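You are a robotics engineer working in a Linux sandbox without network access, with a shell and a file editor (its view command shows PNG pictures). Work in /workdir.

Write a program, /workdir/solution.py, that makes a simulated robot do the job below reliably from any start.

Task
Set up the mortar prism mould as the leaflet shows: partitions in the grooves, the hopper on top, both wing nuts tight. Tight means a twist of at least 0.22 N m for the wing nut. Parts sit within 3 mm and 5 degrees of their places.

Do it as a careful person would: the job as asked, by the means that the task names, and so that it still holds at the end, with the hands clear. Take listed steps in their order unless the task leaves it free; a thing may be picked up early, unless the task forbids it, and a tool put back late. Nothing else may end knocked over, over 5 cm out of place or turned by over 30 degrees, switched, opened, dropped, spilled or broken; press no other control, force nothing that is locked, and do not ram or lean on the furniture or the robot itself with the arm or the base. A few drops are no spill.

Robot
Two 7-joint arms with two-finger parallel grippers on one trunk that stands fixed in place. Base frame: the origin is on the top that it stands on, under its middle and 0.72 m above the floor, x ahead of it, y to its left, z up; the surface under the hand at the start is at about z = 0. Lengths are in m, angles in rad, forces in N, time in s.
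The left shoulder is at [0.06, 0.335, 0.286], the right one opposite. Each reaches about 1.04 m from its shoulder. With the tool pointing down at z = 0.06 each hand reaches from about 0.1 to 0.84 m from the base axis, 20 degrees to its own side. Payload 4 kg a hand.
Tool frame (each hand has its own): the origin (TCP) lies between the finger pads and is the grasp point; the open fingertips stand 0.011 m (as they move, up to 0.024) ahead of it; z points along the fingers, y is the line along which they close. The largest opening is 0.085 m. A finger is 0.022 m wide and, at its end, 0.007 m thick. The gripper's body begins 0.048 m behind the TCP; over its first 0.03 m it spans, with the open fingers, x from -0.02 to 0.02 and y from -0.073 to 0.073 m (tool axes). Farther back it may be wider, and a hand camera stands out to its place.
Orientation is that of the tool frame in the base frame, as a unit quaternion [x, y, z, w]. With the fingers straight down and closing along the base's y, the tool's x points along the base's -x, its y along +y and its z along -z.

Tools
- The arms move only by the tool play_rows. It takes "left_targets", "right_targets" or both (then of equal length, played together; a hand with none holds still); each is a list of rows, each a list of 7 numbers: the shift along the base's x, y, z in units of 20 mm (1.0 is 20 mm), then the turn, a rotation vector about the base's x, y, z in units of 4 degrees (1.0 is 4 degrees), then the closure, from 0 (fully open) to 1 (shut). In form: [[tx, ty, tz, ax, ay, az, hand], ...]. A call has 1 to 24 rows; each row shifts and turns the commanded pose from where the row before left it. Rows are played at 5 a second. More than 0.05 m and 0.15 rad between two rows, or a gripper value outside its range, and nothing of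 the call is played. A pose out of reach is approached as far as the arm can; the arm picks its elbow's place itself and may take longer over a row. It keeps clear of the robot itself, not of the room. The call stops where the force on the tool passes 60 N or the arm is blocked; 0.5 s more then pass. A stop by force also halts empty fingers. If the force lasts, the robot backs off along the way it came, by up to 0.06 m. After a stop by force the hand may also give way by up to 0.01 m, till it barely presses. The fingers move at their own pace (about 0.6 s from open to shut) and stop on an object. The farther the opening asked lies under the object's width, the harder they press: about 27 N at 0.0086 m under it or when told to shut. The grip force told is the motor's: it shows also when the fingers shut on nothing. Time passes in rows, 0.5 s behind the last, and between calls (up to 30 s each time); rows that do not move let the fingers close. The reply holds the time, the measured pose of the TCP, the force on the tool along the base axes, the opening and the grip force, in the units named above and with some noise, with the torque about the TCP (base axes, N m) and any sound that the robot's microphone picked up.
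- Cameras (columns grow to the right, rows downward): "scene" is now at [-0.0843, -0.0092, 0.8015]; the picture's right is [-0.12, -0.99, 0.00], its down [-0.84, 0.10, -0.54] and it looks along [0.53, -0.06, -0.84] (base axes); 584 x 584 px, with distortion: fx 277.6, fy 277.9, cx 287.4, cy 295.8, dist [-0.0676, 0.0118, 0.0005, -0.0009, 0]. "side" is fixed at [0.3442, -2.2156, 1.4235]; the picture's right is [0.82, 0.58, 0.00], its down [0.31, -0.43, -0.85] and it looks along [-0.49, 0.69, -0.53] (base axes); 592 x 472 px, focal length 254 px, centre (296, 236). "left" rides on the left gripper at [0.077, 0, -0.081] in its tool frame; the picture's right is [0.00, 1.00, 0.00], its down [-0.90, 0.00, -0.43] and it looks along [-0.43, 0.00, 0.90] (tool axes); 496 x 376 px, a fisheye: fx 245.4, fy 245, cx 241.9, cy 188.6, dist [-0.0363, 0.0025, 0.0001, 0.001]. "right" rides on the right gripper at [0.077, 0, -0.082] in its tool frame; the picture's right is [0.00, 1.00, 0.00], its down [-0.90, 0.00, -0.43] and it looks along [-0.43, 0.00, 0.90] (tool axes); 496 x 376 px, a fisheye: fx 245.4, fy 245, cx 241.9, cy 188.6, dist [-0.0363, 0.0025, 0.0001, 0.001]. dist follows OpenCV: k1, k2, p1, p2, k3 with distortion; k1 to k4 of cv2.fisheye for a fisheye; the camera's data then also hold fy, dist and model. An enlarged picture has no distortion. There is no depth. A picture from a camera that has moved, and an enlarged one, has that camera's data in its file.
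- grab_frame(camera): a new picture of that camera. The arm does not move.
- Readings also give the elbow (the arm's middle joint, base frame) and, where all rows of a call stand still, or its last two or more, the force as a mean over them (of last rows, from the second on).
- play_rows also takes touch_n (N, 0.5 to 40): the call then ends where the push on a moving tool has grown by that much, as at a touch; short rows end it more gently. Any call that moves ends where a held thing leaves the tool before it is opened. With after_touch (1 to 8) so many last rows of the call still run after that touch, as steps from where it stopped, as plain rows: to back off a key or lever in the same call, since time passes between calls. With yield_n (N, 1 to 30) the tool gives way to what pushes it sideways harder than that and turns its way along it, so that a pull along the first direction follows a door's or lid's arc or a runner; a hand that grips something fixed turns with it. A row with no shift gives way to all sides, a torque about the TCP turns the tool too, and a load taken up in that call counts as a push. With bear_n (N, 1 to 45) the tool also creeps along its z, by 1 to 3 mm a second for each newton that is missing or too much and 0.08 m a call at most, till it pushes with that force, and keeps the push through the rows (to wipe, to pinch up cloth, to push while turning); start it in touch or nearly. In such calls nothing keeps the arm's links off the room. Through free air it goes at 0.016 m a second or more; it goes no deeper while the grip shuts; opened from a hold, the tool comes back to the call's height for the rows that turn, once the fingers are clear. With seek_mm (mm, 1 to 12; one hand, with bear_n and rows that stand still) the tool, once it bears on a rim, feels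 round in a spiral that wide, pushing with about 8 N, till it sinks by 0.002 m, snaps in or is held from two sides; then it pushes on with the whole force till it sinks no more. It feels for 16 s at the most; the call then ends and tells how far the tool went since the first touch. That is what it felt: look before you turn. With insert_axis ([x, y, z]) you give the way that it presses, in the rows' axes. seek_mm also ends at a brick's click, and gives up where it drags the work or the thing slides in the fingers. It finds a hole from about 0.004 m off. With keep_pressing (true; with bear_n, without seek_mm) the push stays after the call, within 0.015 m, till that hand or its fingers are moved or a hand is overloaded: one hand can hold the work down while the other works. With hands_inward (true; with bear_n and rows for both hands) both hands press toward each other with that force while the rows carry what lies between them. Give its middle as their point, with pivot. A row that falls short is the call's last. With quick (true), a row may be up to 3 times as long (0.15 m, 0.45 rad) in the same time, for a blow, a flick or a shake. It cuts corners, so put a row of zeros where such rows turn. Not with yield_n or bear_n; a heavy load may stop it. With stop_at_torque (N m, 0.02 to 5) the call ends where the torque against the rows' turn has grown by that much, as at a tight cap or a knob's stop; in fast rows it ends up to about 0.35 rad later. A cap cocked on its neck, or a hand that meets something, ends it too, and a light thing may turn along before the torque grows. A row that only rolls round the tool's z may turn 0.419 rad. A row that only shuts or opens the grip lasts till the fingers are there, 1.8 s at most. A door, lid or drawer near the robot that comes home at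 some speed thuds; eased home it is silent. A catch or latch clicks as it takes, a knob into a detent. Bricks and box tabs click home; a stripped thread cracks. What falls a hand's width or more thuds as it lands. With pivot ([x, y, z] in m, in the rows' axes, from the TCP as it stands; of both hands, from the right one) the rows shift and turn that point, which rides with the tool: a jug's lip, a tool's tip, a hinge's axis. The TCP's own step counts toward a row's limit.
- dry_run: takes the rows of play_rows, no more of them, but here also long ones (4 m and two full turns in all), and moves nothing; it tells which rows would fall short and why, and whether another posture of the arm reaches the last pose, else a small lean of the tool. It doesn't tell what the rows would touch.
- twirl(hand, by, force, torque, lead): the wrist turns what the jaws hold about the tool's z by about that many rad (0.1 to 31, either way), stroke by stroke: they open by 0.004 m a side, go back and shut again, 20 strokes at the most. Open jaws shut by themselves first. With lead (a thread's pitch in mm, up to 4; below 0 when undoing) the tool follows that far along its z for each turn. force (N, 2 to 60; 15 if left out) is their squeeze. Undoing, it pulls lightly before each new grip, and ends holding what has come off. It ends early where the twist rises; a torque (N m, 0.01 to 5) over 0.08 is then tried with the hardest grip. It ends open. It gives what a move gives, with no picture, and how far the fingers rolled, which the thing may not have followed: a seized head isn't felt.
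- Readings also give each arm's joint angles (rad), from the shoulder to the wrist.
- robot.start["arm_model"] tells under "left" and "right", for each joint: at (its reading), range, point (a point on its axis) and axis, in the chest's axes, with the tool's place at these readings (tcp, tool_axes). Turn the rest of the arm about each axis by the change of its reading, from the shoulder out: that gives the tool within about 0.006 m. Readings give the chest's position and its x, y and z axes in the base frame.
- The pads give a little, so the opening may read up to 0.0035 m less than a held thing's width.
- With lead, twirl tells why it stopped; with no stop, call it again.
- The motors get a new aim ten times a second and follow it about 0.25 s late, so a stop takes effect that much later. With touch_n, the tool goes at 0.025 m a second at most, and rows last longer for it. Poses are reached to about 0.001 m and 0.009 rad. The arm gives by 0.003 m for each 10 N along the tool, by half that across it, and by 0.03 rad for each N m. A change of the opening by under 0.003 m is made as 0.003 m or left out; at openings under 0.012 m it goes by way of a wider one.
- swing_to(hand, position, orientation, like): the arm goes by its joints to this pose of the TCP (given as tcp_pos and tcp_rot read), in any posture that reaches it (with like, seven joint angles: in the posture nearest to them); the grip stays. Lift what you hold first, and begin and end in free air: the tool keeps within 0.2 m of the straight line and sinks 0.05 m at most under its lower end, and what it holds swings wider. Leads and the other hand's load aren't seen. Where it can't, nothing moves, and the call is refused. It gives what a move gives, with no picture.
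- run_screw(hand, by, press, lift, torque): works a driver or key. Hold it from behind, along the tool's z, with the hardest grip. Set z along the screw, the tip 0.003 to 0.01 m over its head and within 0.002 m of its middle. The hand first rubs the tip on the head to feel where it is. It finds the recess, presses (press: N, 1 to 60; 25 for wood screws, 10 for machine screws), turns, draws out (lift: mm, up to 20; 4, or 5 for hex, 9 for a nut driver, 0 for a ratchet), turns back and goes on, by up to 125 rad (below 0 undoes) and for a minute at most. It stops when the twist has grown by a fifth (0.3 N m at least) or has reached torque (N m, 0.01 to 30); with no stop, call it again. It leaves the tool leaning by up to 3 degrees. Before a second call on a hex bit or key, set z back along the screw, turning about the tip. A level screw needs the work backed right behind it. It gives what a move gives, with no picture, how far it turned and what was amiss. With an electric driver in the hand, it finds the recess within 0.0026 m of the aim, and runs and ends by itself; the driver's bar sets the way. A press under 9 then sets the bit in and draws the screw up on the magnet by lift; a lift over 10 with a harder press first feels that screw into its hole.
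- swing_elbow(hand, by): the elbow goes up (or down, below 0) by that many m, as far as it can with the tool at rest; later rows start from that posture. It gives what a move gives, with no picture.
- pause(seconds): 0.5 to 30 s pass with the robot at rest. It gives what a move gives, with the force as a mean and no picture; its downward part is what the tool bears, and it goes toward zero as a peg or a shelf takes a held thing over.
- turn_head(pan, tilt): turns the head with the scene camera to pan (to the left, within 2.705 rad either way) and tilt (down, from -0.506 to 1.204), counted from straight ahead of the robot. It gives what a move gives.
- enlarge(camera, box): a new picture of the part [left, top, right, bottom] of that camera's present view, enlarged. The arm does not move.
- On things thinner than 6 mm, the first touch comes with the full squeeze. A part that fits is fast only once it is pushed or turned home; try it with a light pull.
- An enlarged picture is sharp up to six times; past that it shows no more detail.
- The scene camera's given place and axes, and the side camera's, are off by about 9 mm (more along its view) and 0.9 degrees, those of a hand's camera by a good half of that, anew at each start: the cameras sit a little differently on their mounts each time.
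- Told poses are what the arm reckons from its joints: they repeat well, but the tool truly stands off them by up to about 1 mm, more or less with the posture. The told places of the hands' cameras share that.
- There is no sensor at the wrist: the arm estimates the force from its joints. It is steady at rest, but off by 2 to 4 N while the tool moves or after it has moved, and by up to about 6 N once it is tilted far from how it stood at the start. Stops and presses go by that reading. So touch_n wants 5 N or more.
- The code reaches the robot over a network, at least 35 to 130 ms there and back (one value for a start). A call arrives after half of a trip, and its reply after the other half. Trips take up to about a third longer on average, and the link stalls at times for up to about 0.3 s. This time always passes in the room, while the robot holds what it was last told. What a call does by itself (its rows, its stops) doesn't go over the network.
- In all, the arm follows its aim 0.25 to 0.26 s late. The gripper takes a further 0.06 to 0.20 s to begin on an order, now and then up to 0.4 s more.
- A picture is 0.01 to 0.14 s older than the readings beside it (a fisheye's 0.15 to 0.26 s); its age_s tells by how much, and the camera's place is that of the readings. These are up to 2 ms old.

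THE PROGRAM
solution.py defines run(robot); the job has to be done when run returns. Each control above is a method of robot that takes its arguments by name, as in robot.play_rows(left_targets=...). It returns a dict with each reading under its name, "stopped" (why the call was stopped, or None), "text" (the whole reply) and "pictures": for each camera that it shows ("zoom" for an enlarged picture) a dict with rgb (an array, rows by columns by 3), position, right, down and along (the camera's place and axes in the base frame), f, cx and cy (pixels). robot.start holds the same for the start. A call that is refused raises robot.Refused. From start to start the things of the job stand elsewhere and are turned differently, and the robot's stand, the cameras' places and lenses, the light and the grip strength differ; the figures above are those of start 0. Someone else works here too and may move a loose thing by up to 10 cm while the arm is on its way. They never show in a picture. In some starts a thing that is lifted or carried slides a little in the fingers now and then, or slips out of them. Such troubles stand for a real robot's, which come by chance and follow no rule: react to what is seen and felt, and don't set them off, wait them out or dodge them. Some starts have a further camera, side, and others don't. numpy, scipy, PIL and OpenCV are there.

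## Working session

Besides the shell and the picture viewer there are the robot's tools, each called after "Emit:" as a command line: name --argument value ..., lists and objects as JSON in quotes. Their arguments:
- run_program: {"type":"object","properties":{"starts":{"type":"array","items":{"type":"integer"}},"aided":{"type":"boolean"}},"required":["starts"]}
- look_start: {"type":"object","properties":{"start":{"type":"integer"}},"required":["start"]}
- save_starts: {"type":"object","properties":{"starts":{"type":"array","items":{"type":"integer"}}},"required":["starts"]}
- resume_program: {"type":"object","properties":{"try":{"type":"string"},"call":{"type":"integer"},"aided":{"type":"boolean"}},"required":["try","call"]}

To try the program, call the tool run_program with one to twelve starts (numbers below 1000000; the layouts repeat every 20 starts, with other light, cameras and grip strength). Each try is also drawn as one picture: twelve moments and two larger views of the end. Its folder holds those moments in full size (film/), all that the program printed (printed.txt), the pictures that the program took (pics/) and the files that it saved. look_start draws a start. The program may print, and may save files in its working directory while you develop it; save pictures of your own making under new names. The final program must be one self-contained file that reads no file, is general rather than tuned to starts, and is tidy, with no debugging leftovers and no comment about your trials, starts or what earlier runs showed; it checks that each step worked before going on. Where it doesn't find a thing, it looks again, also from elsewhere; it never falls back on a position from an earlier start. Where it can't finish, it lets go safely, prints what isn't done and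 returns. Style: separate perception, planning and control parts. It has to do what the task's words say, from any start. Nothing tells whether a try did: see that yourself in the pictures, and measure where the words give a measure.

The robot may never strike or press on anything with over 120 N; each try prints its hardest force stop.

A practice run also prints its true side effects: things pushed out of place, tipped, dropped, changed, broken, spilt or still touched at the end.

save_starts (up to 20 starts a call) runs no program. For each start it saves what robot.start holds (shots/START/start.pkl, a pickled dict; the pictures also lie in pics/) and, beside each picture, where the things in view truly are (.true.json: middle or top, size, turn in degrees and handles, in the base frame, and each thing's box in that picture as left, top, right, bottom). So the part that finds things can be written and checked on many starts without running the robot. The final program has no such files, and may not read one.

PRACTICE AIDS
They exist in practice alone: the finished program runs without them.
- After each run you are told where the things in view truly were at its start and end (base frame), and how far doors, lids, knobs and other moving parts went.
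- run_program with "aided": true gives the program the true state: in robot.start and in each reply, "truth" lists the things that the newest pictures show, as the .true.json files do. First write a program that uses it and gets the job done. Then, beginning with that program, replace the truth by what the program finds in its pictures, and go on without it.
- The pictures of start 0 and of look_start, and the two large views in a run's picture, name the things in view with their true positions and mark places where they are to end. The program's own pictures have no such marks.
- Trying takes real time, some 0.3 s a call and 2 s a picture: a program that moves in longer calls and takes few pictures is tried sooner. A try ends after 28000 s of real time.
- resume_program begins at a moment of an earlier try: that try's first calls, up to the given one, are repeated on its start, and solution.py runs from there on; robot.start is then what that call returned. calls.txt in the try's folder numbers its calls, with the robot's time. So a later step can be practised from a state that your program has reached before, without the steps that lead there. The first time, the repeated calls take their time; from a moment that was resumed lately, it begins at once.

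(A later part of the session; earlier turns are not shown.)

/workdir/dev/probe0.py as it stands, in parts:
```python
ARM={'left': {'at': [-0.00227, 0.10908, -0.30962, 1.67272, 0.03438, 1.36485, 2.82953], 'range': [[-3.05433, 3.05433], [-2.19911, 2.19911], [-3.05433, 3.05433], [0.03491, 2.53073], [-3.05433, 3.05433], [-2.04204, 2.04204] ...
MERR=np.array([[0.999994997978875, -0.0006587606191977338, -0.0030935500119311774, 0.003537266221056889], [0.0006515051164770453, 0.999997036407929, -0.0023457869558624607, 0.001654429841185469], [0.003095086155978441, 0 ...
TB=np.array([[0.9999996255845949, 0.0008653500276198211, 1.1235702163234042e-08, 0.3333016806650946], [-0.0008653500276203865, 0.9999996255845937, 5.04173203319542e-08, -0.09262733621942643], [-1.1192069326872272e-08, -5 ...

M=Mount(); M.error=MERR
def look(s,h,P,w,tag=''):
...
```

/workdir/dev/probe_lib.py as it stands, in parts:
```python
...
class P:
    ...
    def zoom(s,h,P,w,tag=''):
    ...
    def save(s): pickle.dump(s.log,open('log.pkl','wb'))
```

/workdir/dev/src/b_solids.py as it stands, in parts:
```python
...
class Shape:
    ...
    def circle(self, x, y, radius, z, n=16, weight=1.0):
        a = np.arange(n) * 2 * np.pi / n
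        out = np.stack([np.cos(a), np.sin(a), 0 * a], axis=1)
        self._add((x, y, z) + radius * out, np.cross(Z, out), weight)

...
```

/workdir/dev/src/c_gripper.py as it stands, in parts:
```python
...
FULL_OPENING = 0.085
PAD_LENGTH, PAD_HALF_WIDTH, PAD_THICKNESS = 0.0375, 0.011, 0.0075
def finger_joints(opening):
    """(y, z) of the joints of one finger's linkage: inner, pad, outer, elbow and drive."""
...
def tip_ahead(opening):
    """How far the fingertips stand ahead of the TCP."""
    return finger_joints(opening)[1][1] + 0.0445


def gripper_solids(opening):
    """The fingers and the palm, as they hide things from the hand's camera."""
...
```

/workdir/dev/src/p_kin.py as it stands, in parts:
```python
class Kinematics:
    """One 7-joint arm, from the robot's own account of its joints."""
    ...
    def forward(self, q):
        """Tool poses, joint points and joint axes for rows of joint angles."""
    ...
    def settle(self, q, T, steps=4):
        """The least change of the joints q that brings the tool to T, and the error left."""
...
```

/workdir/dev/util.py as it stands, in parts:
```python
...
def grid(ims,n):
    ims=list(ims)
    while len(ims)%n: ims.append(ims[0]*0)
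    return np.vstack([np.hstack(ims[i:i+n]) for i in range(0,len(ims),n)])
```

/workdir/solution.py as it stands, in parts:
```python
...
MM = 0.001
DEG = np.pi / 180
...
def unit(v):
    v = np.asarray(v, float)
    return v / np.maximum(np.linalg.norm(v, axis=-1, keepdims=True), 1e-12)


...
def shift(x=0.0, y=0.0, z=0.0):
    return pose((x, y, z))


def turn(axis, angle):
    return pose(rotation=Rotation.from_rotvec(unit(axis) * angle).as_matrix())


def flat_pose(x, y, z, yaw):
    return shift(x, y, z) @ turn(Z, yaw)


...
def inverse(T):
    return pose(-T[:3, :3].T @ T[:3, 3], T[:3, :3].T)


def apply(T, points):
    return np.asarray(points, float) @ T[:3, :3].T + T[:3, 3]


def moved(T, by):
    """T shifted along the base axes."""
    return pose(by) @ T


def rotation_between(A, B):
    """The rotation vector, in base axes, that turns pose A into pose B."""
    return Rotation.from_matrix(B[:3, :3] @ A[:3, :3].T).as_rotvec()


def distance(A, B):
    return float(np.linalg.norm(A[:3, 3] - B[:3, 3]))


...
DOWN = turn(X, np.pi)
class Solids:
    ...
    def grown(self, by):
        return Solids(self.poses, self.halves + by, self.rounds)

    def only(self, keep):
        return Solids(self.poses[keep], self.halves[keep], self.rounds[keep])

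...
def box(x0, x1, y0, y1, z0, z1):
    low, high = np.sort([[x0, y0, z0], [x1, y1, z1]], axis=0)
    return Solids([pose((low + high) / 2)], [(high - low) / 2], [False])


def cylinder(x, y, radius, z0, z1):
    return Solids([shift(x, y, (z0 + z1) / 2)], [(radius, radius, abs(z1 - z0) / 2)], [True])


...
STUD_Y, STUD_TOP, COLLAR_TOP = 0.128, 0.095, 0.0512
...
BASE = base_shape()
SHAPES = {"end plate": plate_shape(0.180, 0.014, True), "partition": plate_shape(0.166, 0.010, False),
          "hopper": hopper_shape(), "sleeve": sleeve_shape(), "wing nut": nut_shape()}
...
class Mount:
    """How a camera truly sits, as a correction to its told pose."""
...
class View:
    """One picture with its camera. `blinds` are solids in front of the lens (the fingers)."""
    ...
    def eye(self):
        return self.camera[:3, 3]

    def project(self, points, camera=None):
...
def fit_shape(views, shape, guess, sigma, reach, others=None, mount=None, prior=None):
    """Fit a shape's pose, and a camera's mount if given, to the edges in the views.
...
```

```bash
cd /workdir/dev; cat >> src/c_gripper.py <<'E'


class Spheres:
    """A moving body as a cloud of spheres, for clearance checks."""

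    def __init__(self, centres=(), radii=()):
        self.centres = np.array(centres, float).reshape(-1, 3)
        self.radii = np.zeros(len(self.centres)) + radii

    def __add__(self, other):
        return Spheres(np.vstack([self.centres, other.centres]), np.concatenate([self.radii, other.radii]))

    def at(self, T):
        return Spheres(apply(T, self.centres), self.radii)


def lattice(xs, ys, zs):
    return np.array(list(itertools.product(xs, ys, zs)))


def gripper_spheres(opening):
    """The whole hand: fingers, palm and camera."""
    inner, pad, outer, elbow, drive = finger_joints(opening)
    tip, near, r = tip_ahead(opening), opening / 2, PAD_THICKNESS / 2

    def link(a, b, half_width, n):
        xs = np.linspace(0.007 - half_width, half_width - 0.007, 2 + (half_width > 0.015))
        return Spheres([(x, y, z) for y, z in np.linspace(a, b, n) for x in xs], 0.0072)

    finger = (Spheres(lattice(np.linspace(-0.0075, 0.0075, 4), [near + r], tip - np.linspace(r, 0.034, 6)), r)
              + Spheres(lattice([-0.011, 0, 0.011], [near, near + PAD_THICKNESS], [tip]), 0.0)
              + link((near + 0.007, tip - 0.022), pad, 0.012, 3) + link(inner, pad, 0.0195, 5)
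              + link(outer, elbow, 0.0135, 5) + link(elbow, drive, 0.0135, 3))
    palm = (Spheres(lattice([-0.02, 0.02], [-0.025, 0, 0.025], [-0.083]), 0.02)
            + Spheres(lattice([0], [0], [-0.105, -0.13]), 0.043))
    camera = Spheres(lattice([0.055, 0.08], [-0.032, -0.011, 0.011, 0.032], [-0.095]), 0.02)
    return finger + finger.at(turn(Z, np.pi)) + palm + camera


def covering_spheres(solids, step=0.02):
    """Spheres that roughly cover the solids."""
    cover = Spheres()
    for T, half in zip(solids.poses, solids.halves):
        counts = np.ceil(2 * half / step).astype(int)
        ticks = [(np.arange(n) + 0.5) * 2 * h / n - h for h, n in zip(half, counts)]
        cover += Spheres(apply(T, lattice(*ticks)), np.linalg.norm(half / counts))
    return cover
E
python3 - <<'E'
s=open('/workdir/dev/src/p_kin.py').read()
s='''

# ======================================================================
# Planning: the arms' kinematics, clearances and routes
# ======================================================================
'''+s
open('/workdir/dev/src/p_kin.py','w').write(s)
E
cat > src/q_route.py <<'E'


JOINT_MARGIN = 0.12
LINK_CLEARANCE = 0.015
TRAVEL_CLEARANCE = 0.012
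TRUNK = box(-0.16, 0.05, -0.05, 0.05, 0, 0.9)


def least_gap(solids, centres, radii):
    """For each row of sphere centres, the least distance of its spheres to the solids."""
    middle = (centres.min(axis=1) + centres.max(axis=1)) / 2
    extent = (np.linalg.norm(centres - middle[:, None], axis=2) + radii).max(axis=1)
    near = solids.gaps(middle) < extent + 0.05
    least = np.full(len(centres), 0.05)
    for i in np.flatnonzero(near.any(axis=1)):
        rows = near[i]
        gaps = solids.only([i]).gaps(centres[rows].reshape(-1, 3)).reshape(rows.sum(), -1) - radii
        least[rows] = np.minimum(least[rows], gaps.min(axis=1))
    return least


def carried(body, poses):
    """The body's sphere centres at each of the poses."""
    poses = np.asarray(poses)
    return body.centres @ poses[:, :3, :3].transpose(0, 2, 1) + poses[:, None, :3, 3]


def body_gap(solids, body, poses):
    return least_gap(solids, carried(body, poses), body.radii)


def sphere_gap(centres, radii, others, other_radii):
    between = np.linalg.norm(centres[:, :, None] - others[..., None, :, :], axis=3)
    return (between - radii[:, None] - other_radii).min(axis=(1, 2))


def link_spheres(kinematics, q):
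    """Sphere centres along upper arm, forearm and wrist for rows of joint angles, and their radii."""
    tools, points, _ = kinematics.forward(q)
    shoulder, elbow, wrist, flange = points[:, 1], points[:, 3], points[:, 5], points[:, 6]
    chain = [shoulder + s * (elbow - shoulder) for s in np.linspace(0.3, 1, 7)]
    chain += [elbow + s * (wrist - elbow) for s in np.linspace(0.2, 1, 7)]
    chain += [wrist + s * (flange - wrist) for s in np.linspace(0.3, 0.95, 4)]
    radii = [0.052] * 5 + [0.06, 0.072, 0.058] + [0.05] * 5 + [0.058] + [0.048] * 4
    return np.stack(chain, axis=1), np.array(radii), tools


def straight(A, B, extra_turn=0.0, step=0.04, turn_step=0.13):
    """Tool poses from A to B; the roll about the tool's z is changed by extra_turn."""
    axis = np.cross(A[:3, 2], B[:3, 2])
    lean = unit(axis) * np.arctan2(np.linalg.norm(axis), A[:3, 2] @ B[:3, 2])
    rest = (Rotation.from_rotvec(lean).as_matrix() @ A[:3, :3]).T @ B[:3, :3]
    roll = np.arctan2(rest[1, 0], rest[0, 0]) + extra_turn
    if distance(A, B) < 1e-4 and np.linalg.norm(lean) < 1e-3:
        turn_step *= 2.5
    n = int(np.ceil(max(distance(A, B) / step, np.hypot(roll, np.linalg.norm(lean)) / turn_step, 1e-3)))
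    shares = np.arange(1, n + 1)[:, None] / n
    poses = np.tile(np.eye(4), (n, 1, 1))
    poses[:, :3, 3] = A[:3, 3] + shares * (B[:3, 3] - A[:3, 3])
    poses[:, :3, :3] = (Rotation.from_rotvec(shares * lean).as_matrix() @ A[:3, :3]
                        @ Rotation.from_rotvec(shares * roll * Z).as_matrix())
    return list(poses)


def through(poses, step=0.04):
    return [T for A, B in zip(poses, poses[1:]) for T in straight(A, B, step=step)]


class Route:
    """Tool poses to follow, with at most one swing by the joints between two stretches."""

    def __init__(self, before, swing=None, after=()):
        self.before, self.swing, self.after = list(before), swing, list(after)


class Router:
    """Finds postures and routes for one arm among fixed solids and the other arm."""

    def __init__(self, kinematics, solids, other_arm, body):
        self.kinematics, self.other_arm, self.body = kinematics, other_arm, body
        x, y, z = kinematics.shoulder
        self.inward = -np.sign(y)
        self.column = cylinder(x, y, 0.05, 0, z + 0.06)
        self.solids = solids + TRUNK + cylinder(x, -y, 0.052, 0, z + 0.06)

    def link_gap(self, q):
        """How far the arm's links are from everything, and the hand from the robot itself."""
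        centres, radii, tools = link_spheres(self.kinematics, q)
        hand = carried(Spheres(self.body.centres[::4], self.body.radii[::4]), tools), self.body.radii[::4]
        other = self.other_arm.centres, self.other_arm.radii
        return np.min([least_gap(self.solids, centres, radii),
                       least_gap(self.column, centres[:, 10:], radii[10:]) + 0.01,
                       sphere_gap(centres, radii, *other), sphere_gap(*hand, *other) + 0.008,
                       sphere_gap(*hand, centres[:, :7], radii[:7])], axis=0)

    def hand_gap(self, poses):
        return body_gap(self.solids + self.column, self.body, poses)

    def trace(self, q, poses):
        """The joint angles along tool poses, for each row of q, and whether the arm can follow."""
        trail, able = [], np.ones(len(q), bool)
        floor = np.minimum(JOINT_MARGIN, self.kinematics.margin(q) - 0.01)
        for T in poses:
            before = q
            q, error = self.kinematics.settle(q, T, 2)
            able &= (error < 0.002) & (self.kinematics.margin(q) > floor) & (np.abs(q - before).max(axis=1) < 0.45)
            trail.append(q)
            if not able.any():
                break
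        return np.stack(trail, axis=1), able

    def postures(self, T, then=()):
        """Clear postures at T from which the tool can go on through `then`, the best first."""
        q = self.kinematics.postures(T, np.linspace(-1.5, 1.5, 21))
        q = q[self.kinematics.margin(q) > JOINT_MARGIN + 0.04]
        if not len(q):
            return q
        trail, able = self.trace(q, [T] + through([T, *then]))
        q, trail = q[able], trail[able]
        if not len(q):
            return q
        ends = trail[:, [0, trail.shape[1] // 2, -1]]
        gap = self.link_gap(ends.reshape(-1, 7)).reshape(len(q), -1).min(axis=1)
        margin = self.kinematics.margin(trail).min(axis=1)
        elbow = self.kinematics.forward(q)[1][:, 3]
        cost = (-20 * gap - 2 * np.minimum(margin, 0.6) - 3 * elbow[:, 2] - self.inward * elbow[:, 1]
                + 0.8 * (q[:, 1] < 0) + 0.8 * (q[:, 5] < 0))
        order = np.argsort(cost)
        return q[order[gap[order] > LINK_CLEARANCE + 0.003]]

    def follows(self, q, poses, then=()):
        """The joint angles at the last pose, if the links stay clear all the way and through `then`."""
        trail, able = self.trace(q[None], poses + through([poses[-1], *then]))
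        if not able[0]:
            return None
        gaps = self.link_gap(np.vstack([q, trail[0]]))
        return trail[0, len(poses) - 1] if gaps.min() > min(LINK_CLEARANCE, gaps[0] - MM) else None

    def route(self, q, start, goal, then=()):
        """A clear route from the present pose to the goal, or None."""
        ends = self.hand_gap([start, goal])
        limits = np.minimum(ends - MM, TRAVEL_CLEARANCE)

        def clear(poses):
            away = np.linalg.norm(np.array(poses)[:, None, :3, 3] - [start[:3, 3], goal[:3, 3]], axis=2)
            return (self.hand_gap(poses) > np.minimum((limits + 0.05 * away).min(axis=1), TRAVEL_CLEARANCE)).all()

        def raised(T, height, x=None, y=None):
            position = [T[0, 3] if x is None else x, T[1, 3] if y is None else y, max(T[2, 3], height)]
            return pose(position, T[:3, :3])

        mid_y = self.kinematics.shoulder[1] + 0.2 * self.inward
        stations = [(start, goal)] + [(raised(start, h), raised(goal, h)) for h in (0.15, 0.2, 0.3)]
        stations += [(raised(start, h, x, y), raised(goal, h, x, y))
                     for h in (0.2, 0.3) for x, y in ((0.36, None), (0.38, mid_y), (0.45, mid_y))]

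        def legs(A, B):
            lift, drop = raised(start, A[2, 3]), raised(goal, B[2, 3])
            return through(distinct([start, lift, A]), 0.03), through(distinct([B, drop, goal]), 0.03)

        def distinct(poses):
            return poses[:1] + [B for A, B in zip(poses, poses[1:]) if distance(A, B) > MM]

        for A, B in stations:
            out, back = legs(A, B)
            roll = rotation_between(A, B) @ A[:3, 2]
            for extra in (0.0, -2 * np.pi * np.sign(roll)):
                poses = out + straight(A, B, extra) + back
                if clear(poses) and self.follows(q, poses, then) is not None:
                    return Route(poses)

        arrivals = self.postures(goal, then)
        for A, B in stations[2:] if len(arrivals) else ():
            out, back = legs(A, B)
            first = self.follows(q, out) if out else q
            if first is None or not clear(out + [B] + back):
                continue
            trail, able = self.trace(arrivals[:12], [goal] + back[::-1] + [B])
            lasts = trail[able, -1]
            for last in lasts[np.argsort(np.arange(len(lasts)) * 0.15 + np.abs(lasts - first).max(axis=1))]:
                swing = np.linspace(first, last, 30)
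                tools = self.kinematics.forward(swing)[0]
                stray = tools[:, :3, 3] - np.linspace(A[:3, 3], B[:3, 3], 30)
                gaps = self.link_gap(swing)
                if (np.linalg.norm(stray, axis=1).max() < 0.17 and tools[:, 2, 3].min() > min(A[2, 3], B[2, 3]) - 0.04
                        and gaps.min() > min(LINK_CLEARANCE, gaps[0] - MM) and clear(tools)
                        and self.follows(last, [B] + back, then) is not None):
                    return Route(out, (B, last), back)
        return None
E
cat > src/t_control.py <<'E'


# ======================================================================
# Control: one arm with its gripper and camera
# ======================================================================


class Setback(Exception):
    """A step did not go as planned."""


class Link:
    """The connection to the robot, with its newest readings."""

    def __init__(self, robot):
        self.robot, self.readings = robot, dict(robot.start)

    def call(self, name, **arguments):
        try:
            reply = getattr(self.robot, name)(**arguments)
        except self.robot.Refused as refusal:
            raise Setback(f"{name} was refused: {refusal}") from None
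        self.readings.update(reply)
        return reply


class Arm:
    def __init__(self, link, side):
        self.link, self.side = link, side
        start = link.robot.start
        chest = pose(start["chest position"], np.array(start["chest axes"]).T)
        self.kinematics = Kinematics(start["arm_model"][side], chest)
        self.mount = Mount()
        self.lens = View(start["pictures"][side], Mount())
        self.lens_in_tool = inverse(self.pose) @ self.lens.told
        self.aim = self.pose
        self.closure = 1 - min(self.opening / FULL_OPENING, 1)
        self.load = None

    def reading(self, name):
        return self.link.readings[f"{self.side}_{name}"]

    @property
    def pose(self):
        return pose(self.reading("tcp_pos"), Rotation.from_quat(self.reading("tcp_rot")).as_matrix())

    @property
    def joints(self):
        return np.array(self.reading("joint angles"))

    @property
    def opening(self):
        return float(np.clip(self.reading("opening"), 0, FULL_OPENING))

    @property
    def force(self):
        return np.array(self.reading("ft_force"))

    def rows_to(self, poses):
        rows, last = [], self.aim
        for T in poses:
            rows.append([*(T[:3, 3] - last[:3, 3]) / 0.02, *rotation_between(last, T) / (4 * DEG), self.closure])
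            last = T
        return [[float(v) for v in row] for row in rows]

    def play(self, poses, **options):
        """Lead the tool through the poses. Returns why it stopped early, if it did."""
        for first in range(0, len(poses), 24):
            part = poses[first:first + 24]
            reply = self.link.call("play_rows", **{f"{self.side}_targets": self.rows_to(part)}, **options)
            self.aim = part[-1]
            if reply["stopped"] or "bear_n" in options or "yield_n" in options:
                self.aim = self.pose
            if reply["stopped"]:
                return reply["stopped"]
        return None

    def set_opening(self, opening):
        self.closure = float(np.clip(1 - opening / FULL_OPENING, 0, 1))
        self.play([self.aim])

    def follow(self, route):
        stopped = self.play(route.before)
        if route.swing and not stopped:
            T, joints = route.swing
            stopped = self.link.call("swing_to", hand=self.side, position=T[:3, 3].tolist(), like=joints.tolist(),
                                     orientation=Rotation.from_matrix(T[:3, :3]).as_quat().tolist())["stopped"]
            self.aim = self.pose if stopped else T
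        stopped = stopped or self.play(route.after)
        if stopped:
            raise Setback(f"the {self.side} arm was stopped: {stopped}")

    def look(self, points, margin=8):
        """An enlarged picture of the points from the hand's camera."""
        pixels = self.lens.project(points, self.pose @ self.lens_in_tool @ self.mount.error)
        size = np.array([self.lens.width, self.lens.height])
        pixels = np.clip(pixels, 0, size)
        low, high = pixels.min(axis=0) - margin, pixels.max(axis=0) + margin
        half = np.clip((high - low).max() / 2, 42, 170)
        middle = np.clip((low + high) / 2, half, size - half)
        frame = [int(v) for v in (*(middle - half), *(middle + half))]
        picture = self.link.call("enlarge", camera=self.side, box=frame)["pictures"]["zoom"]
        return View(picture, self.mount, gripper_solids(self.opening).grown(1.5 * MM).at(self.pose))
E
cat > probe2.py <<'E'

import pickle, time
np.set_printoptions(precision=4,suppress=True,linewidth=170)
def down(x,y,z,yaw=0,pitch=0,roll=0): return flat_pose(x,y,z,yaw*DEG)@DOWN@turn(Y,pitch*DEG)@turn(X,roll*DEG)
def six(T): return np.r_[T[:3,3]*1000,Rotation.from_matrix(T[:3,:3]).as_rotvec()/DEG].round(2)
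LOG=open('log.txt','w')
def say(*a): print(*a,file=LOG,flush=True)
class P:
    def __init__(s,robot):
        if 'arm_model' not in robot.start or 'right' not in robot.start['pictures']:
            robot.start['arm_model']=ARM; robot.start['pictures']={h:robot.grab_frame(camera=h)['pictures'][h] for h in ('left','right')}
        s.link=Link(robot); s.arms={h:Arm(s.link,h) for h in ('left','right')}
        s.arms['right'].mount.error=MERR
        s.solids=BASE.solids.at(TB)+box(-1,2,-2,2,-1,0)+box(-1,2,.45,1,-1,2)+box(.74,2,-2,2,-1,2)+box(0,.02,-.21,.21,0,.3).at(flat_pose(.5435,-.04,0,3*DEG)@turn(Y,27*DEG))
    def router(s,a):
        o=[b for b in s.arms.values() if b is not a][0]
        c,r,t=link_spheres(o.kinematics,o.joints[None])
        return Router(a.kinematics,s.solids,Spheres(c[0],r)+gripper_spheres(o.opening).at(o.pose),gripper_spheres(a.opening))
    def rep(s,tag,a,T=None):
        N=a.pose; T=a.aim if T is None else T
        say(tag,N[:3,3],'err',np.round((N[:3,3]-T[:3,3])*1000,1),np.round(rotation_between(T,N)/DEG,2),'F',a.force,a.reading('moment'),'w',a.reading('opening'),a.reading('grasp_force'),'t',s.link.readings['time_s'],
          *[l for l in s.link.readings['text'].split('\n') if not l.startswith(('left','right','chest','head','time_s'))])
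    def go(s,a,T,then=()):
        t=time.time(); r=s.router(a).route(a.joints,a.aim,T,then); t=time.time()-t
        if r is None: raise Setback('no route')
        pred=s.router(a).follows(a.joints,r.before) if r.swing is None else r.swing[1]
        a.follow(r); s.rep(f'go n={len(r.before)} sw={r.swing is not None} cpu={t:.2f} dq={np.abs(pred-a.joints).max():.2f}',a,T)
    def move(s,a,T,step=0.03,**k): a.play(straight(a.aim,T,step=step),**k); s.rep('move',a,T)
    def still(s,a,n=2,**k): a.play([a.aim]*n,**k); s.rep('still',a)
    def jaw(s,a,w): a.set_opening(w); s.rep('jaw',a)
def corners(sh,T): return apply(T,sh.points)
E
python3 - <<'E'
s=open('/workdir/dev/probe0.py').read()
open('/workdir/dev/probe0.py','w').write(s[:s.index('M=Mount()')])
E
cat > p2.py <<'E'
def run(robot):
    s=P(robot); a=s.arms['right']
    def hand_pic():
        sc=View(robot.start['pictures']['scene'],Mount()); u=sc.project(apply(a.pose,(0,0,-0.08)))
        robot.enlarge(camera='scene',box=[int(u[0]-55),int(u[1]-55),int(u[0]+55),int(u[1]+55)]); say('handpic',a.pose.tolist())
    hand_pic()
    s.go(a,down(0.40,-0.15,0.25,90)); hand_pic()
    s.go(a,down(0.40,-0.15,0.25,90,80)); hand_pic()
    Th=flat_pose(.4728,-.3869,0,-13.74*DEG)
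    G=Th@shift(0,0,0.028)@DOWN
    s.jaw(a,0.072); s.go(a,moved(G,(0,0,.05)),[G])
    s.still(a); s.still(a)
    for i in range(4): s.move(a,moved(a.aim,(0.0002,0,0)))
    for i in range(4): s.move(a,moved(a.aim,(-0.0002,0,0)))
    for i in range(3): s.move(a,moved(a.aim,(0,-0.0005,0))@turn(Z,0.2*DEG))
    s.move(a,moved(G,(0,0,.05))); s.still(a)
    s.move(a,G,touch_n=10); s.jaw(a,0.0); I=inverse(a.pose)@Th
    s.move(a,moved(G,(0,0,.14))); s.still(a,3)
    P_=TB@shift(0,0,0.105)@turn(Z,-90*DEG)
    s.go(a,P_@inverse(I)); s.still(a)
    v=a.look(corners(SHAPES['hopper'],P_))
    f=fit_shape([v],SHAPES['hopper'],a.pose@I,[.002]*3+[.02]*3,0.002); say('inhand',six(inverse(a.pose@I)@f.pose),f.support,f.sigma*1000)
    b=fit_shape([v],BASE,TB,[.002,.002,.001,.002,.002,.01],0.002,SHAPES['hopper'].solids.at(f.pose)); say('base',six(inverse(TB)@b.pose),b.support,b.sigma*1000)
    s.move(a,moved(P_@inverse(I),(0,0,-0.06)),touch_n=8); s.still(a)
    s.jaw(a,0.07); s.move(a,moved(a.pose,(0,0,.08)))
    Ts=flat_pose(.4566,-.1113,.013,-90*DEG); G=Ts@shift(0,0,0.015)@DOWN
    s.jaw(a,0.045); s.go(a,moved(G,(0,0,.04)),[G])
    s.move(a,G,touch_n=10); s.jaw(a,0.0); I=inverse(a.pose)@Ts
    s.move(a,moved(G,(0,0,.12)))
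    P_=TB@shift(0,-STUD_Y,STUD_TOP+0.013+0.01)@turn(Z,-90*DEG)
    s.go(a,P_@inverse(I)); s.still(a)
    v=a.look(np.vstack([corners(SHAPES['sleeve'],P_),corners(SHAPES['sleeve'],moved(P_,(0,0,-.04)))]))
    f=fit_shape([v],SHAPES['sleeve'],a.pose@I,[.002]*3+[.02]*3,0.002); say('inhand',six(inverse(a.pose@I)@f.pose),f.support,f.sigma*1000)
    s.move(a,moved(P_@inverse(I),(0,0,-0.052)),touch_n=8); s.still(a)
    s.jaw(a,0.04); s.move(a,moved(a.pose,(0,0,.08)))
    # nut: its wings point to +y
    Tn=flat_pose(.477,-.035,.009,162*DEG)@turn(X,90*DEG)@shift(0,0,-.0125)
    s.jaw(a,0.06); s.go(a,down(0.45,-0.06,0.07,72)); s.still(a)
    v=a.look(corners(SHAPES['wing nut'],Tn)); f=fit_shape([v],SHAPES['wing nut'],Tn,[.002,1e-5,.002,1e-5,.03,1e-5],0.002); say('nut',six(inverse(Tn)@f.pose),f.support); Tn=f.pose
    say(Tn.tolist())
E
cat > build.sh <<'E'
#!/bin/bash
cd /workdir/dev; cat src/[a-y]_*.py "$@" > ../solution.py; python3 -m py_compile ../solution.py; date
E
chmod +x build.sh; ./build.sh probe0.py probe2.py p2.py
```

```text
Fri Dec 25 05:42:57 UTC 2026
```

Emit:
run_program --starts '[0]'

```text
start 0: the program ran to its end; ended at 69 s after 49 calls; force stops 0; side effects: none; picture: runs/006_start0/film.png
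truly, at the start (base frame, m): partition plate middle [0.338, 0.318, 0.025], turned 0.0 degrees; partition plate middle [0.421, 0.373, 0.02], turned -10.0 degrees; partition plate middle [0.338, 0.23, 0.025], turned 0.0 degrees; partition plate middle [0.338, 0.186, 0.025], turned 0.0 degrees; grooved end plate middle [0.404, 0.274, 0.026], turned 91.0 degrees; grooved end plate middle [0.338, 0.098, 0.025], turned -90.0 degrees; filling hopper middle [0.473, -0.386, 0.014], turned -14.0 degrees; clamp sleeve middle [0.455, -0.232, 0.013], turned 68.0 degrees; clamp sleeve middle [0.456, -0.111, 0.013], turned 67.0 degrees; wing nut middle [0.477, -0.035, 0.009], turned 162.0 degrees; wing nut middle [0.502, -0.119, 0.009], turned 96.0 degrees; leaflet middle [0.64, -0.04, 0.133], turned -87.0 degrees
truly, at the end (base frame, m): partition plate middle [0.338, 0.318, 0.025], turned 0.0 degrees; partition plate middle [0.421, 0.373, 0.02], turned -10.0 degrees; partition plate middle [0.338, 0.23, 0.025], turned 0.0 degrees; partition plate middle [0.338, 0.186, 0.025], turned 0.0 degrees; grooved end plate middle [0.404, 0.274, 0.026], turned 91.0 degrees; grooved end plate middle [0.338, 0.098, 0.025], turned -90.0 degrees; filling hopper middle [0.242, -0.249, 0.023], turned -68.0 degrees; clamp sleeve middle [0.455, -0.232, 0.013], turned 68.0 degrees; clamp sleeve middle [0.424, -0.331, 0.013], turned 87.0 degrees; wing nut middle [0.48, -0.036, 0.009], turned 164.0 degrees; wing nut middle [0.502, -0.119, 0.009], turned 96.0 degrees; leaflet middle [0.64, -0.04, 0.133], turned -87.0 degrees
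```

```bash
cd /workdir; cut -c1-260 runs/006_start0/log.txt; tail -3 runs/006_start0/calls.txt
```

```text
handpic [[-0.9999960000080003, 0.0019999960000080005, 0.0019999960000080005, 0.4438], [0.0019999960000080005, 0.9999980000040002, -1.999996000008001e-06, -0.1218], [-0.0019999960000080005, 1.999996000008001e-06, -0.9999980000040002, 0.3366], [0.0, 0.0, 0.0, 1.
go n=13 sw=False cpu=0.02 dq=0.01 [ 0.3994 -0.1498  0.25  ] err [-0.6  0.2  0. ] [ 0.    0.16 -0.08] F [0.6 0.  0.2] [-0.06, 0.11, 0.02] w 0.0852 0.0 t 3.4
handpic [[0.0014134240322040137, 0.9999950055687912, -0.002826848064408186, 0.3994], [0.9999990011137585, -0.0014134240322040137, 1.9977724836806477e-06, -0.1498], [-1.9977724836806477e-06, -0.002826848064408186, -0.999996004455033, 0.25], [0.0, 0.0, 0.0, 1.0]
go n=11 sw=False cpu=0.01 dq=0.17 [ 0.3999 -0.1505  0.2497] err [-0.1 -0.5 -0.3] [ 0.02 -0.36 -0.2 ] F [-4.   0.7  0.8] [-0.15, 0.03, -0.43] w 0.0852 0.0 t 6.5
handpic [[-0.005630263365873134, 0.9999739895437965, 0.004507812140480516, 0.3999], [0.17338570105182272, -0.0034633922836980746, 0.9848479088593614, -0.1505], [0.9848379048377447, 0.006326543270394724, -0.17336169139994267, 0.2497], [0.0, 0.0, 0.0, 1.0]]
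jaw [ 0.3997 -0.1504  0.2496] err [-0.3 -0.4 -0.4] [-0.1  -0.35 -0.08] F [-4.   0.7  0.8] [-0.16, 0.02, -0.42] w 0.072 0.0 t 7.7
go n=18 sw=False cpu=0.03 dq=0.01 [ 0.4717 -0.3874  0.0772] err [-1.1 -0.5 -0.8] [ 0.1  -0.13 -0.04] F [-0.5  0.  -0.7] [0.03, -0.06, 0.02] w 0.072 0.1 t 12.0
still [ 0.4718 -0.3876  0.0771] err [-1.  -0.7 -0.9] [-0.01 -0.11 -0.04] F [ 0.   0.4 -0.9] [-0.02, -0.02, 0.0] w 0.072 0.0 t 13.0
still [ 0.4719 -0.3876  0.0772] err [-0.9 -0.7 -0.8] [-0.01 -0.11 -0.04] F [ 0.1  0.3 -0.9] [-0.02, 0.0, -0.01] w 0.072 0.1 t 14.0
move [ 0.4717 -0.3878  0.0763] err [-1.3 -0.9 -1.7] [-0.01 -0.11 -0.04] F [-0.1  0.4 -1. ] [0.0, 0.0, 0.03] w 0.072 0.0 t 14.8
move [ 0.4718 -0.3878  0.0764] err [-1.4 -0.9 -1.6] [-0.01 -0.11 -0.04] F [-0.1  0.5 -1. ] [0.02, -0.02, 0.05] w 0.072 0.1 t 15.7
move [ 0.4718 -0.3878  0.0764] err [-1.6 -0.9 -1.6] [-0.01 -0.11 -0.04] F [ 0.   0.5 -1.1] [0.0, 0.02, 0.03] w 0.072 0.0 t 16.5
move [ 0.4718 -0.3878  0.0764] err [-1.8 -0.9 -1.6] [-0.01 -0.11 -0.04] F [ 0.   0.6 -1. ] [-0.01, 0.01, 0.04] w 0.072 0.1 t 17.3
move [ 0.4718 -0.3878  0.0764] err [-1.6 -0.9 -1.6] [-0.01 -0.11 -0.04] F [ 0.   0.5 -1.1] [0.01, 0.01, 0.03] w 0.072 0.1 t 18.1
move [ 0.4718 -0.3878  0.0764] err [-1.4 -0.9 -1.6] [-0.01 -0.11 -0.04] F [ 0.   0.5 -1. ] [0.0, 0.02, 0.04] w 0.072 0.0 t 18.9
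move [ 0.4718 -0.3878  0.0764] err [-1.2 -0.9 -1.6] [-0.01 -0.11 -0.04] F [ 0.   0.5 -1. ] [0.01, 0.01, 0.03] w 0.072 0.0 t 19.7
move [ 0.4718 -0.3878  0.0764] err [-1.  -0.9 -1.6] [-0.01 -0.11 -0.04] F [ 0.   0.5 -1. ] [-0.01, 0.01, 0.06] w 0.072 0.1 t 20.6
move [ 0.4718 -0.3889  0.0763] err [-1.  -1.5 -1.7] [-0.01 -0.11  0.16] F [ 0.  1. -1.] [-0.08, -0.07, -0.04] w 0.072 0.1 t 21.4
move [ 0.4718 -0.3888  0.0763] err [-1.  -0.9 -1.7] [-0.01 -0.11  0.36] F [ 0.1  1.  -0.9] [-0.07, -0.04, -0.04] w 0.072 0.0 t 22.2
move [ 0.4717 -0.39    0.0763] err [-1.1 -1.6 -1.7] [-0.01 -0.11  0.09] F [ 0.4  1.4 -0.8] [-0.23, -0.01, -0.04] w 0.072 0.0 t 23.0
move [ 0.4719 -0.3886  0.0762] err [-0.9 -1.7 -1.8] [-0.01 -0.11 -0.04] F [ 0.4  1.  -1. ] [-0.21, 0.05, 0.1] w 0.072 0.1 t 23.8
still [ 0.4719 -0.3887  0.0762] err [-0.9 -1.8 -1.8] [-0.01 -0.11 -0.04] F [ 0.3  1.  -1.1] [-0.21, 0.03, 0.11] w 0.072 0.0 t 24.8
move [ 0.4714 -0.3878  0.0267] err [-1.4 -0.9 -1.3] [-0.01 -0.11 -0.04] F [ 1.4 -0.3  0.3] [0.28, 0.18, 0.16] w 0.072 0.1 t 27.5
jaw [ 0.4713 -0.3887  0.0269] err [-1.5 -1.8 -1.1] [ 0.21 -0.14  0.07] F [ 0.2 -0.8 -0.4] [0.62, 0.01, 0.0] w 0.056 26.8 t 29.2
move [ 0.4708 -0.3878  0.167 ] err [-2.  -0.9 -1. ] [ 0.1  -0.13  0.07] F [ 0.7  0.3 -4.4] [-0.02, -0.03, 0.12] w 0.056 26.5 t 30.9
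still [ 0.471  -0.3879  0.1668] err [-1.8 -1.  -1.2] [ 0.1  -0.13  0.07] F [ 0.5  0.4 -4.4] [0.0, -0.04, 0.11] w 0.056 26.5 t 32.2
go n=11 sw=False cpu=0.02 dq=0.01 [ 0.3292 -0.0933  0.1304] err [-2.  -1.7 -1.5] [0.09 0.08 0.14] F [ 1.  -0.5 -5. ] [0.16, -0.02, 0.05] w 0.056 26.9 t 35.0
still [ 0.3295 -0.0936  0.1303] err [-1.7 -2.  -1.6] [0.33 0.16 0.3 ] F [ 1.   0.1 -5.3] [-0.03, 0.06, 0.1] w 0.056 27.0 t 36.0
inhand [ 0.11 -1.89 -3.79  0.22  0.02  0.05] 0.9200220554187938 [0.0809 0.0749 0.1052 2.4189 1.4251 0.9648]
base [-0.35  0.52  0.64  0.05  0.    0.04] 0.9842245542468169 [0.2344 0.2312 0.3785 1.821  1.896  1.5936]
move [ 0.329  -0.0929  0.1254] err [-2.2 -1.3 53.5] [0.33 0.16 0.3 ] F [ 0.2  0.4 -4.4] [0.08, 0.1, 0.11] w 0.056 26.6 t 37.5 stopped in row 1 (right hand): the force on the tool changed by as much as was asked; the commanded pose now lies on the row's line, a
still [ 0.3291 -0.093   0.1254] err [ 0.1 -0.1  0. ] [0. 0. 0.] F [ 0.2  0.5 -3.7] [-0.27, -0.08, 0.08] w 0.056 26.6 t 38.5
jaw [ 0.3303 -0.0929  0.1258] err [1.3 0.  0.4] [-0.49 -0.   -0.  ] F [-0.2  1.1  0.3] [-0.08, -0.17, -0.05] w 0.0708 0.2 t 39.5
move [ 0.3306 -0.093   0.2062] err [ 0.3 -0.1  0.4] [-0.16 -0.16  0.  ] F [ 0.2  0.6 -0.7] [-0.21, -0.14, 0.0] w 0.0708 0.0 t 40.7
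jaw [ 0.3306 -0.0931  0.2058] err [ 0.3 -0.2  0. ] [-0.24 -0.08 -0.  ] F [ 0.3  0.9 -0.5] [-0.21, -0.08, 0.01] w 0.0448 0.1 t 42.0
go n=5 sw=False cpu=0.01 dq=0.02 [ 0.458  -0.1123  0.0672] err [ 1.4 -1.  -0.8] [-0.4  -0.24 -0.08] F [-0.1  0.4 -1.2] [-0.14, -0.08, 0.07] w 0.0448 0.0 t 43.8
move [ 0.4565 -0.1117  0.0446] err [-0.1 -0.4 16.6] [-0.41 -0.08 -0.16] F [ 0.1  1.1 -0.8] [-0.29, 0.03, 0.13] w 0.0444 0.1 t 45.8 stopped in row 2 (right hand): the force on the tool changed by as much as was asked; the commanded pose now lies on the row's li
jaw [ 0.4533 -0.1123  0.046 ] err [-3.2 -0.6  1.4] [-0.16  0.65 -0.49] F [-7.6 -0.6  5.3] [-0.19, 0.25, -0.37] w 0.0316 27.0 t 51.4
move [ 0.4572 -0.1115  0.1471] err [ 0.6 -0.2 -0.9] [-0.08 -0.89 -0.16] F [ 0.   0.8 -6.4] [-0.09, -0.46, -0.03] w 0.0272 27.2 t 52.8
go n=5 sw=False cpu=0.01 dq=0.03 [ 0.3298 -0.2218  0.1502] err [-0.1 -0.2 -0.8] [ 0.48 -0.81  0.05] F [ 0.4  0.6 -5.4] [-0.1, -0.26, 0.02] w 0.0272 27.2 t 54.4
still [ 0.3307 -0.2213  0.1497] err [ 0.8  0.3 -1.3] [ 0.4  -0.89  0.21] F [ 0.2  0.4 -5.8] [-0.05, -0.26, 0.03] w 0.0272 26.7 t 55.4
inhand [ 2.43  0.01 -0.18  1.19 -0.48 -0.  ] 0.9387058103839828 [ 0.35    0.0761  0.5655  6.6596  8.3073 19.9991]
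move [ 0.3311 -0.2223  0.138 ] err [ 1.2 -0.7 39. ] [ 0.4  -0.89  0.21] F [ 0.1  0.3 -5.3] [0.05, -0.3, 0.05] w 0.0272 26.7 t 57.1 stopped in row 1 (right hand): the force on the tool changed by as much as was asked; the commanded pose now lies on the row's li
still [ 0.3312 -0.2221  0.1386] err [0.1 0.2 0.6] [0. 0. 0.] F [ 0.2  0.3 -5.5] [0.03, -0.3, 0.05] w 0.0272 27.0 t 58.1
jaw [ 0.3313 -0.2221  0.1383] err [0.2 0.2 0.3] [-0.   -0.16  0.  ] F [-0.3  1.1 -0.2] [-0.14, 0.01, 0.02] w 0.0408 0.1 t 59.8
move [ 0.3313 -0.2219  0.2208] err [0.  0.2 2.5] [-0.08  0.89 -0.  ] F [ 0.1  0.7 -1.7] [-0.06, 0.16, -0.17] w 0.0408 0.1 t 61.0
jaw [ 0.3314 -0.222   0.2205] err [0.1 0.1 2.2] [-0.08  0.89 -0.  ] F [ 0.1  0.5 -1.4] [-0.02, 0.16, -0.16] w 0.0608 0.0 t 62.3
go n=22 sw=False cpu=0.03 dq=0.02 [ 0.45   -0.0585  0.0728] err [0.  1.5 2.8] [-0.13 -0.8   0.02] F [ 0.6  0.5 -0.6] [0.07, 0.12, 0.1] w 0.0608 0.0 t 67.3
still [ 0.4496 -0.0587  0.073 ] err [-0.4  1.3  3. ] [-0.06 -0.89 -0.23] F [ 0.6  0.3 -0.5] [0.07, 0.17, 0.14] w 0.0608 0.1 t 68.4
nut [ 0.68  0.   -0.6   0.   -0.77  0.  ] 0.2200313579827976
[[-0.9467976979310786, 2.63952839006791e-10, 0.3218293323990382, 0.4723043375235643], [0.32182933239903816, 9.159077805684072e-11, 0.9467976979310786, -0.04725080558460531], [2.204333413780607e-10, 1.0000000000000002, -1.7166570377831944e-10, 0.009000001047648
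47 67.3 s play_rows
48 68.4 s play_rows
49 68.5 s enlarge
```

```bash
cd /workdir/dev; grep -m1 -o 'stopped in.*' ../runs/006_start0/log.txt; cat > m4.py <<'E'
from dv import *
R='../runs/006_start0/'
fs=sorted(glob.glob(R+'pics/*zoom.png'))
def load(f):
    p=json.load(open(f[:-3]+'json')); p['rgb']=cv2.imread(f)[...,::-1].copy(); return View(p,Mount())
Ts=[np.array(eval(l[8:])) for l in open(R+'log.txt') if l.startswith('handpic')]
ims=[]
for f,T in zip(fs,Ts):
    v=load(f); im=cv2.resize(np.clip(v.rgb*1.3,0,255).astype(np.uint8),(496,496)); S=gripper_spheres(0.085).at(T)
    S=S+Spheres(apply(T,[(0,0,z) for z in (-0.15,-0.19,-0.23,-0.27)]),0.048)
    for c,r in zip(S.centres,S.radii):
        if r>0.01 or r==0: cv2.circle(im,tuple((v.project(c)*496/584).astype(int)),int(max(1,r*v.f[0]/((c-v.eye)@v.camera[:3,2])*496/584)),(0,255,255),1)
    ims.append(im)
ims+=[load(f).rgb for f in fs[3:6]]
save('z.png',grid(ims,3))
E
python3 m4.py
```

```text
stopped in row 1 (right hand): the force on the tool changed by as much as was asked; the commanded pose now lies on the row's line, as far along as the tool got
```

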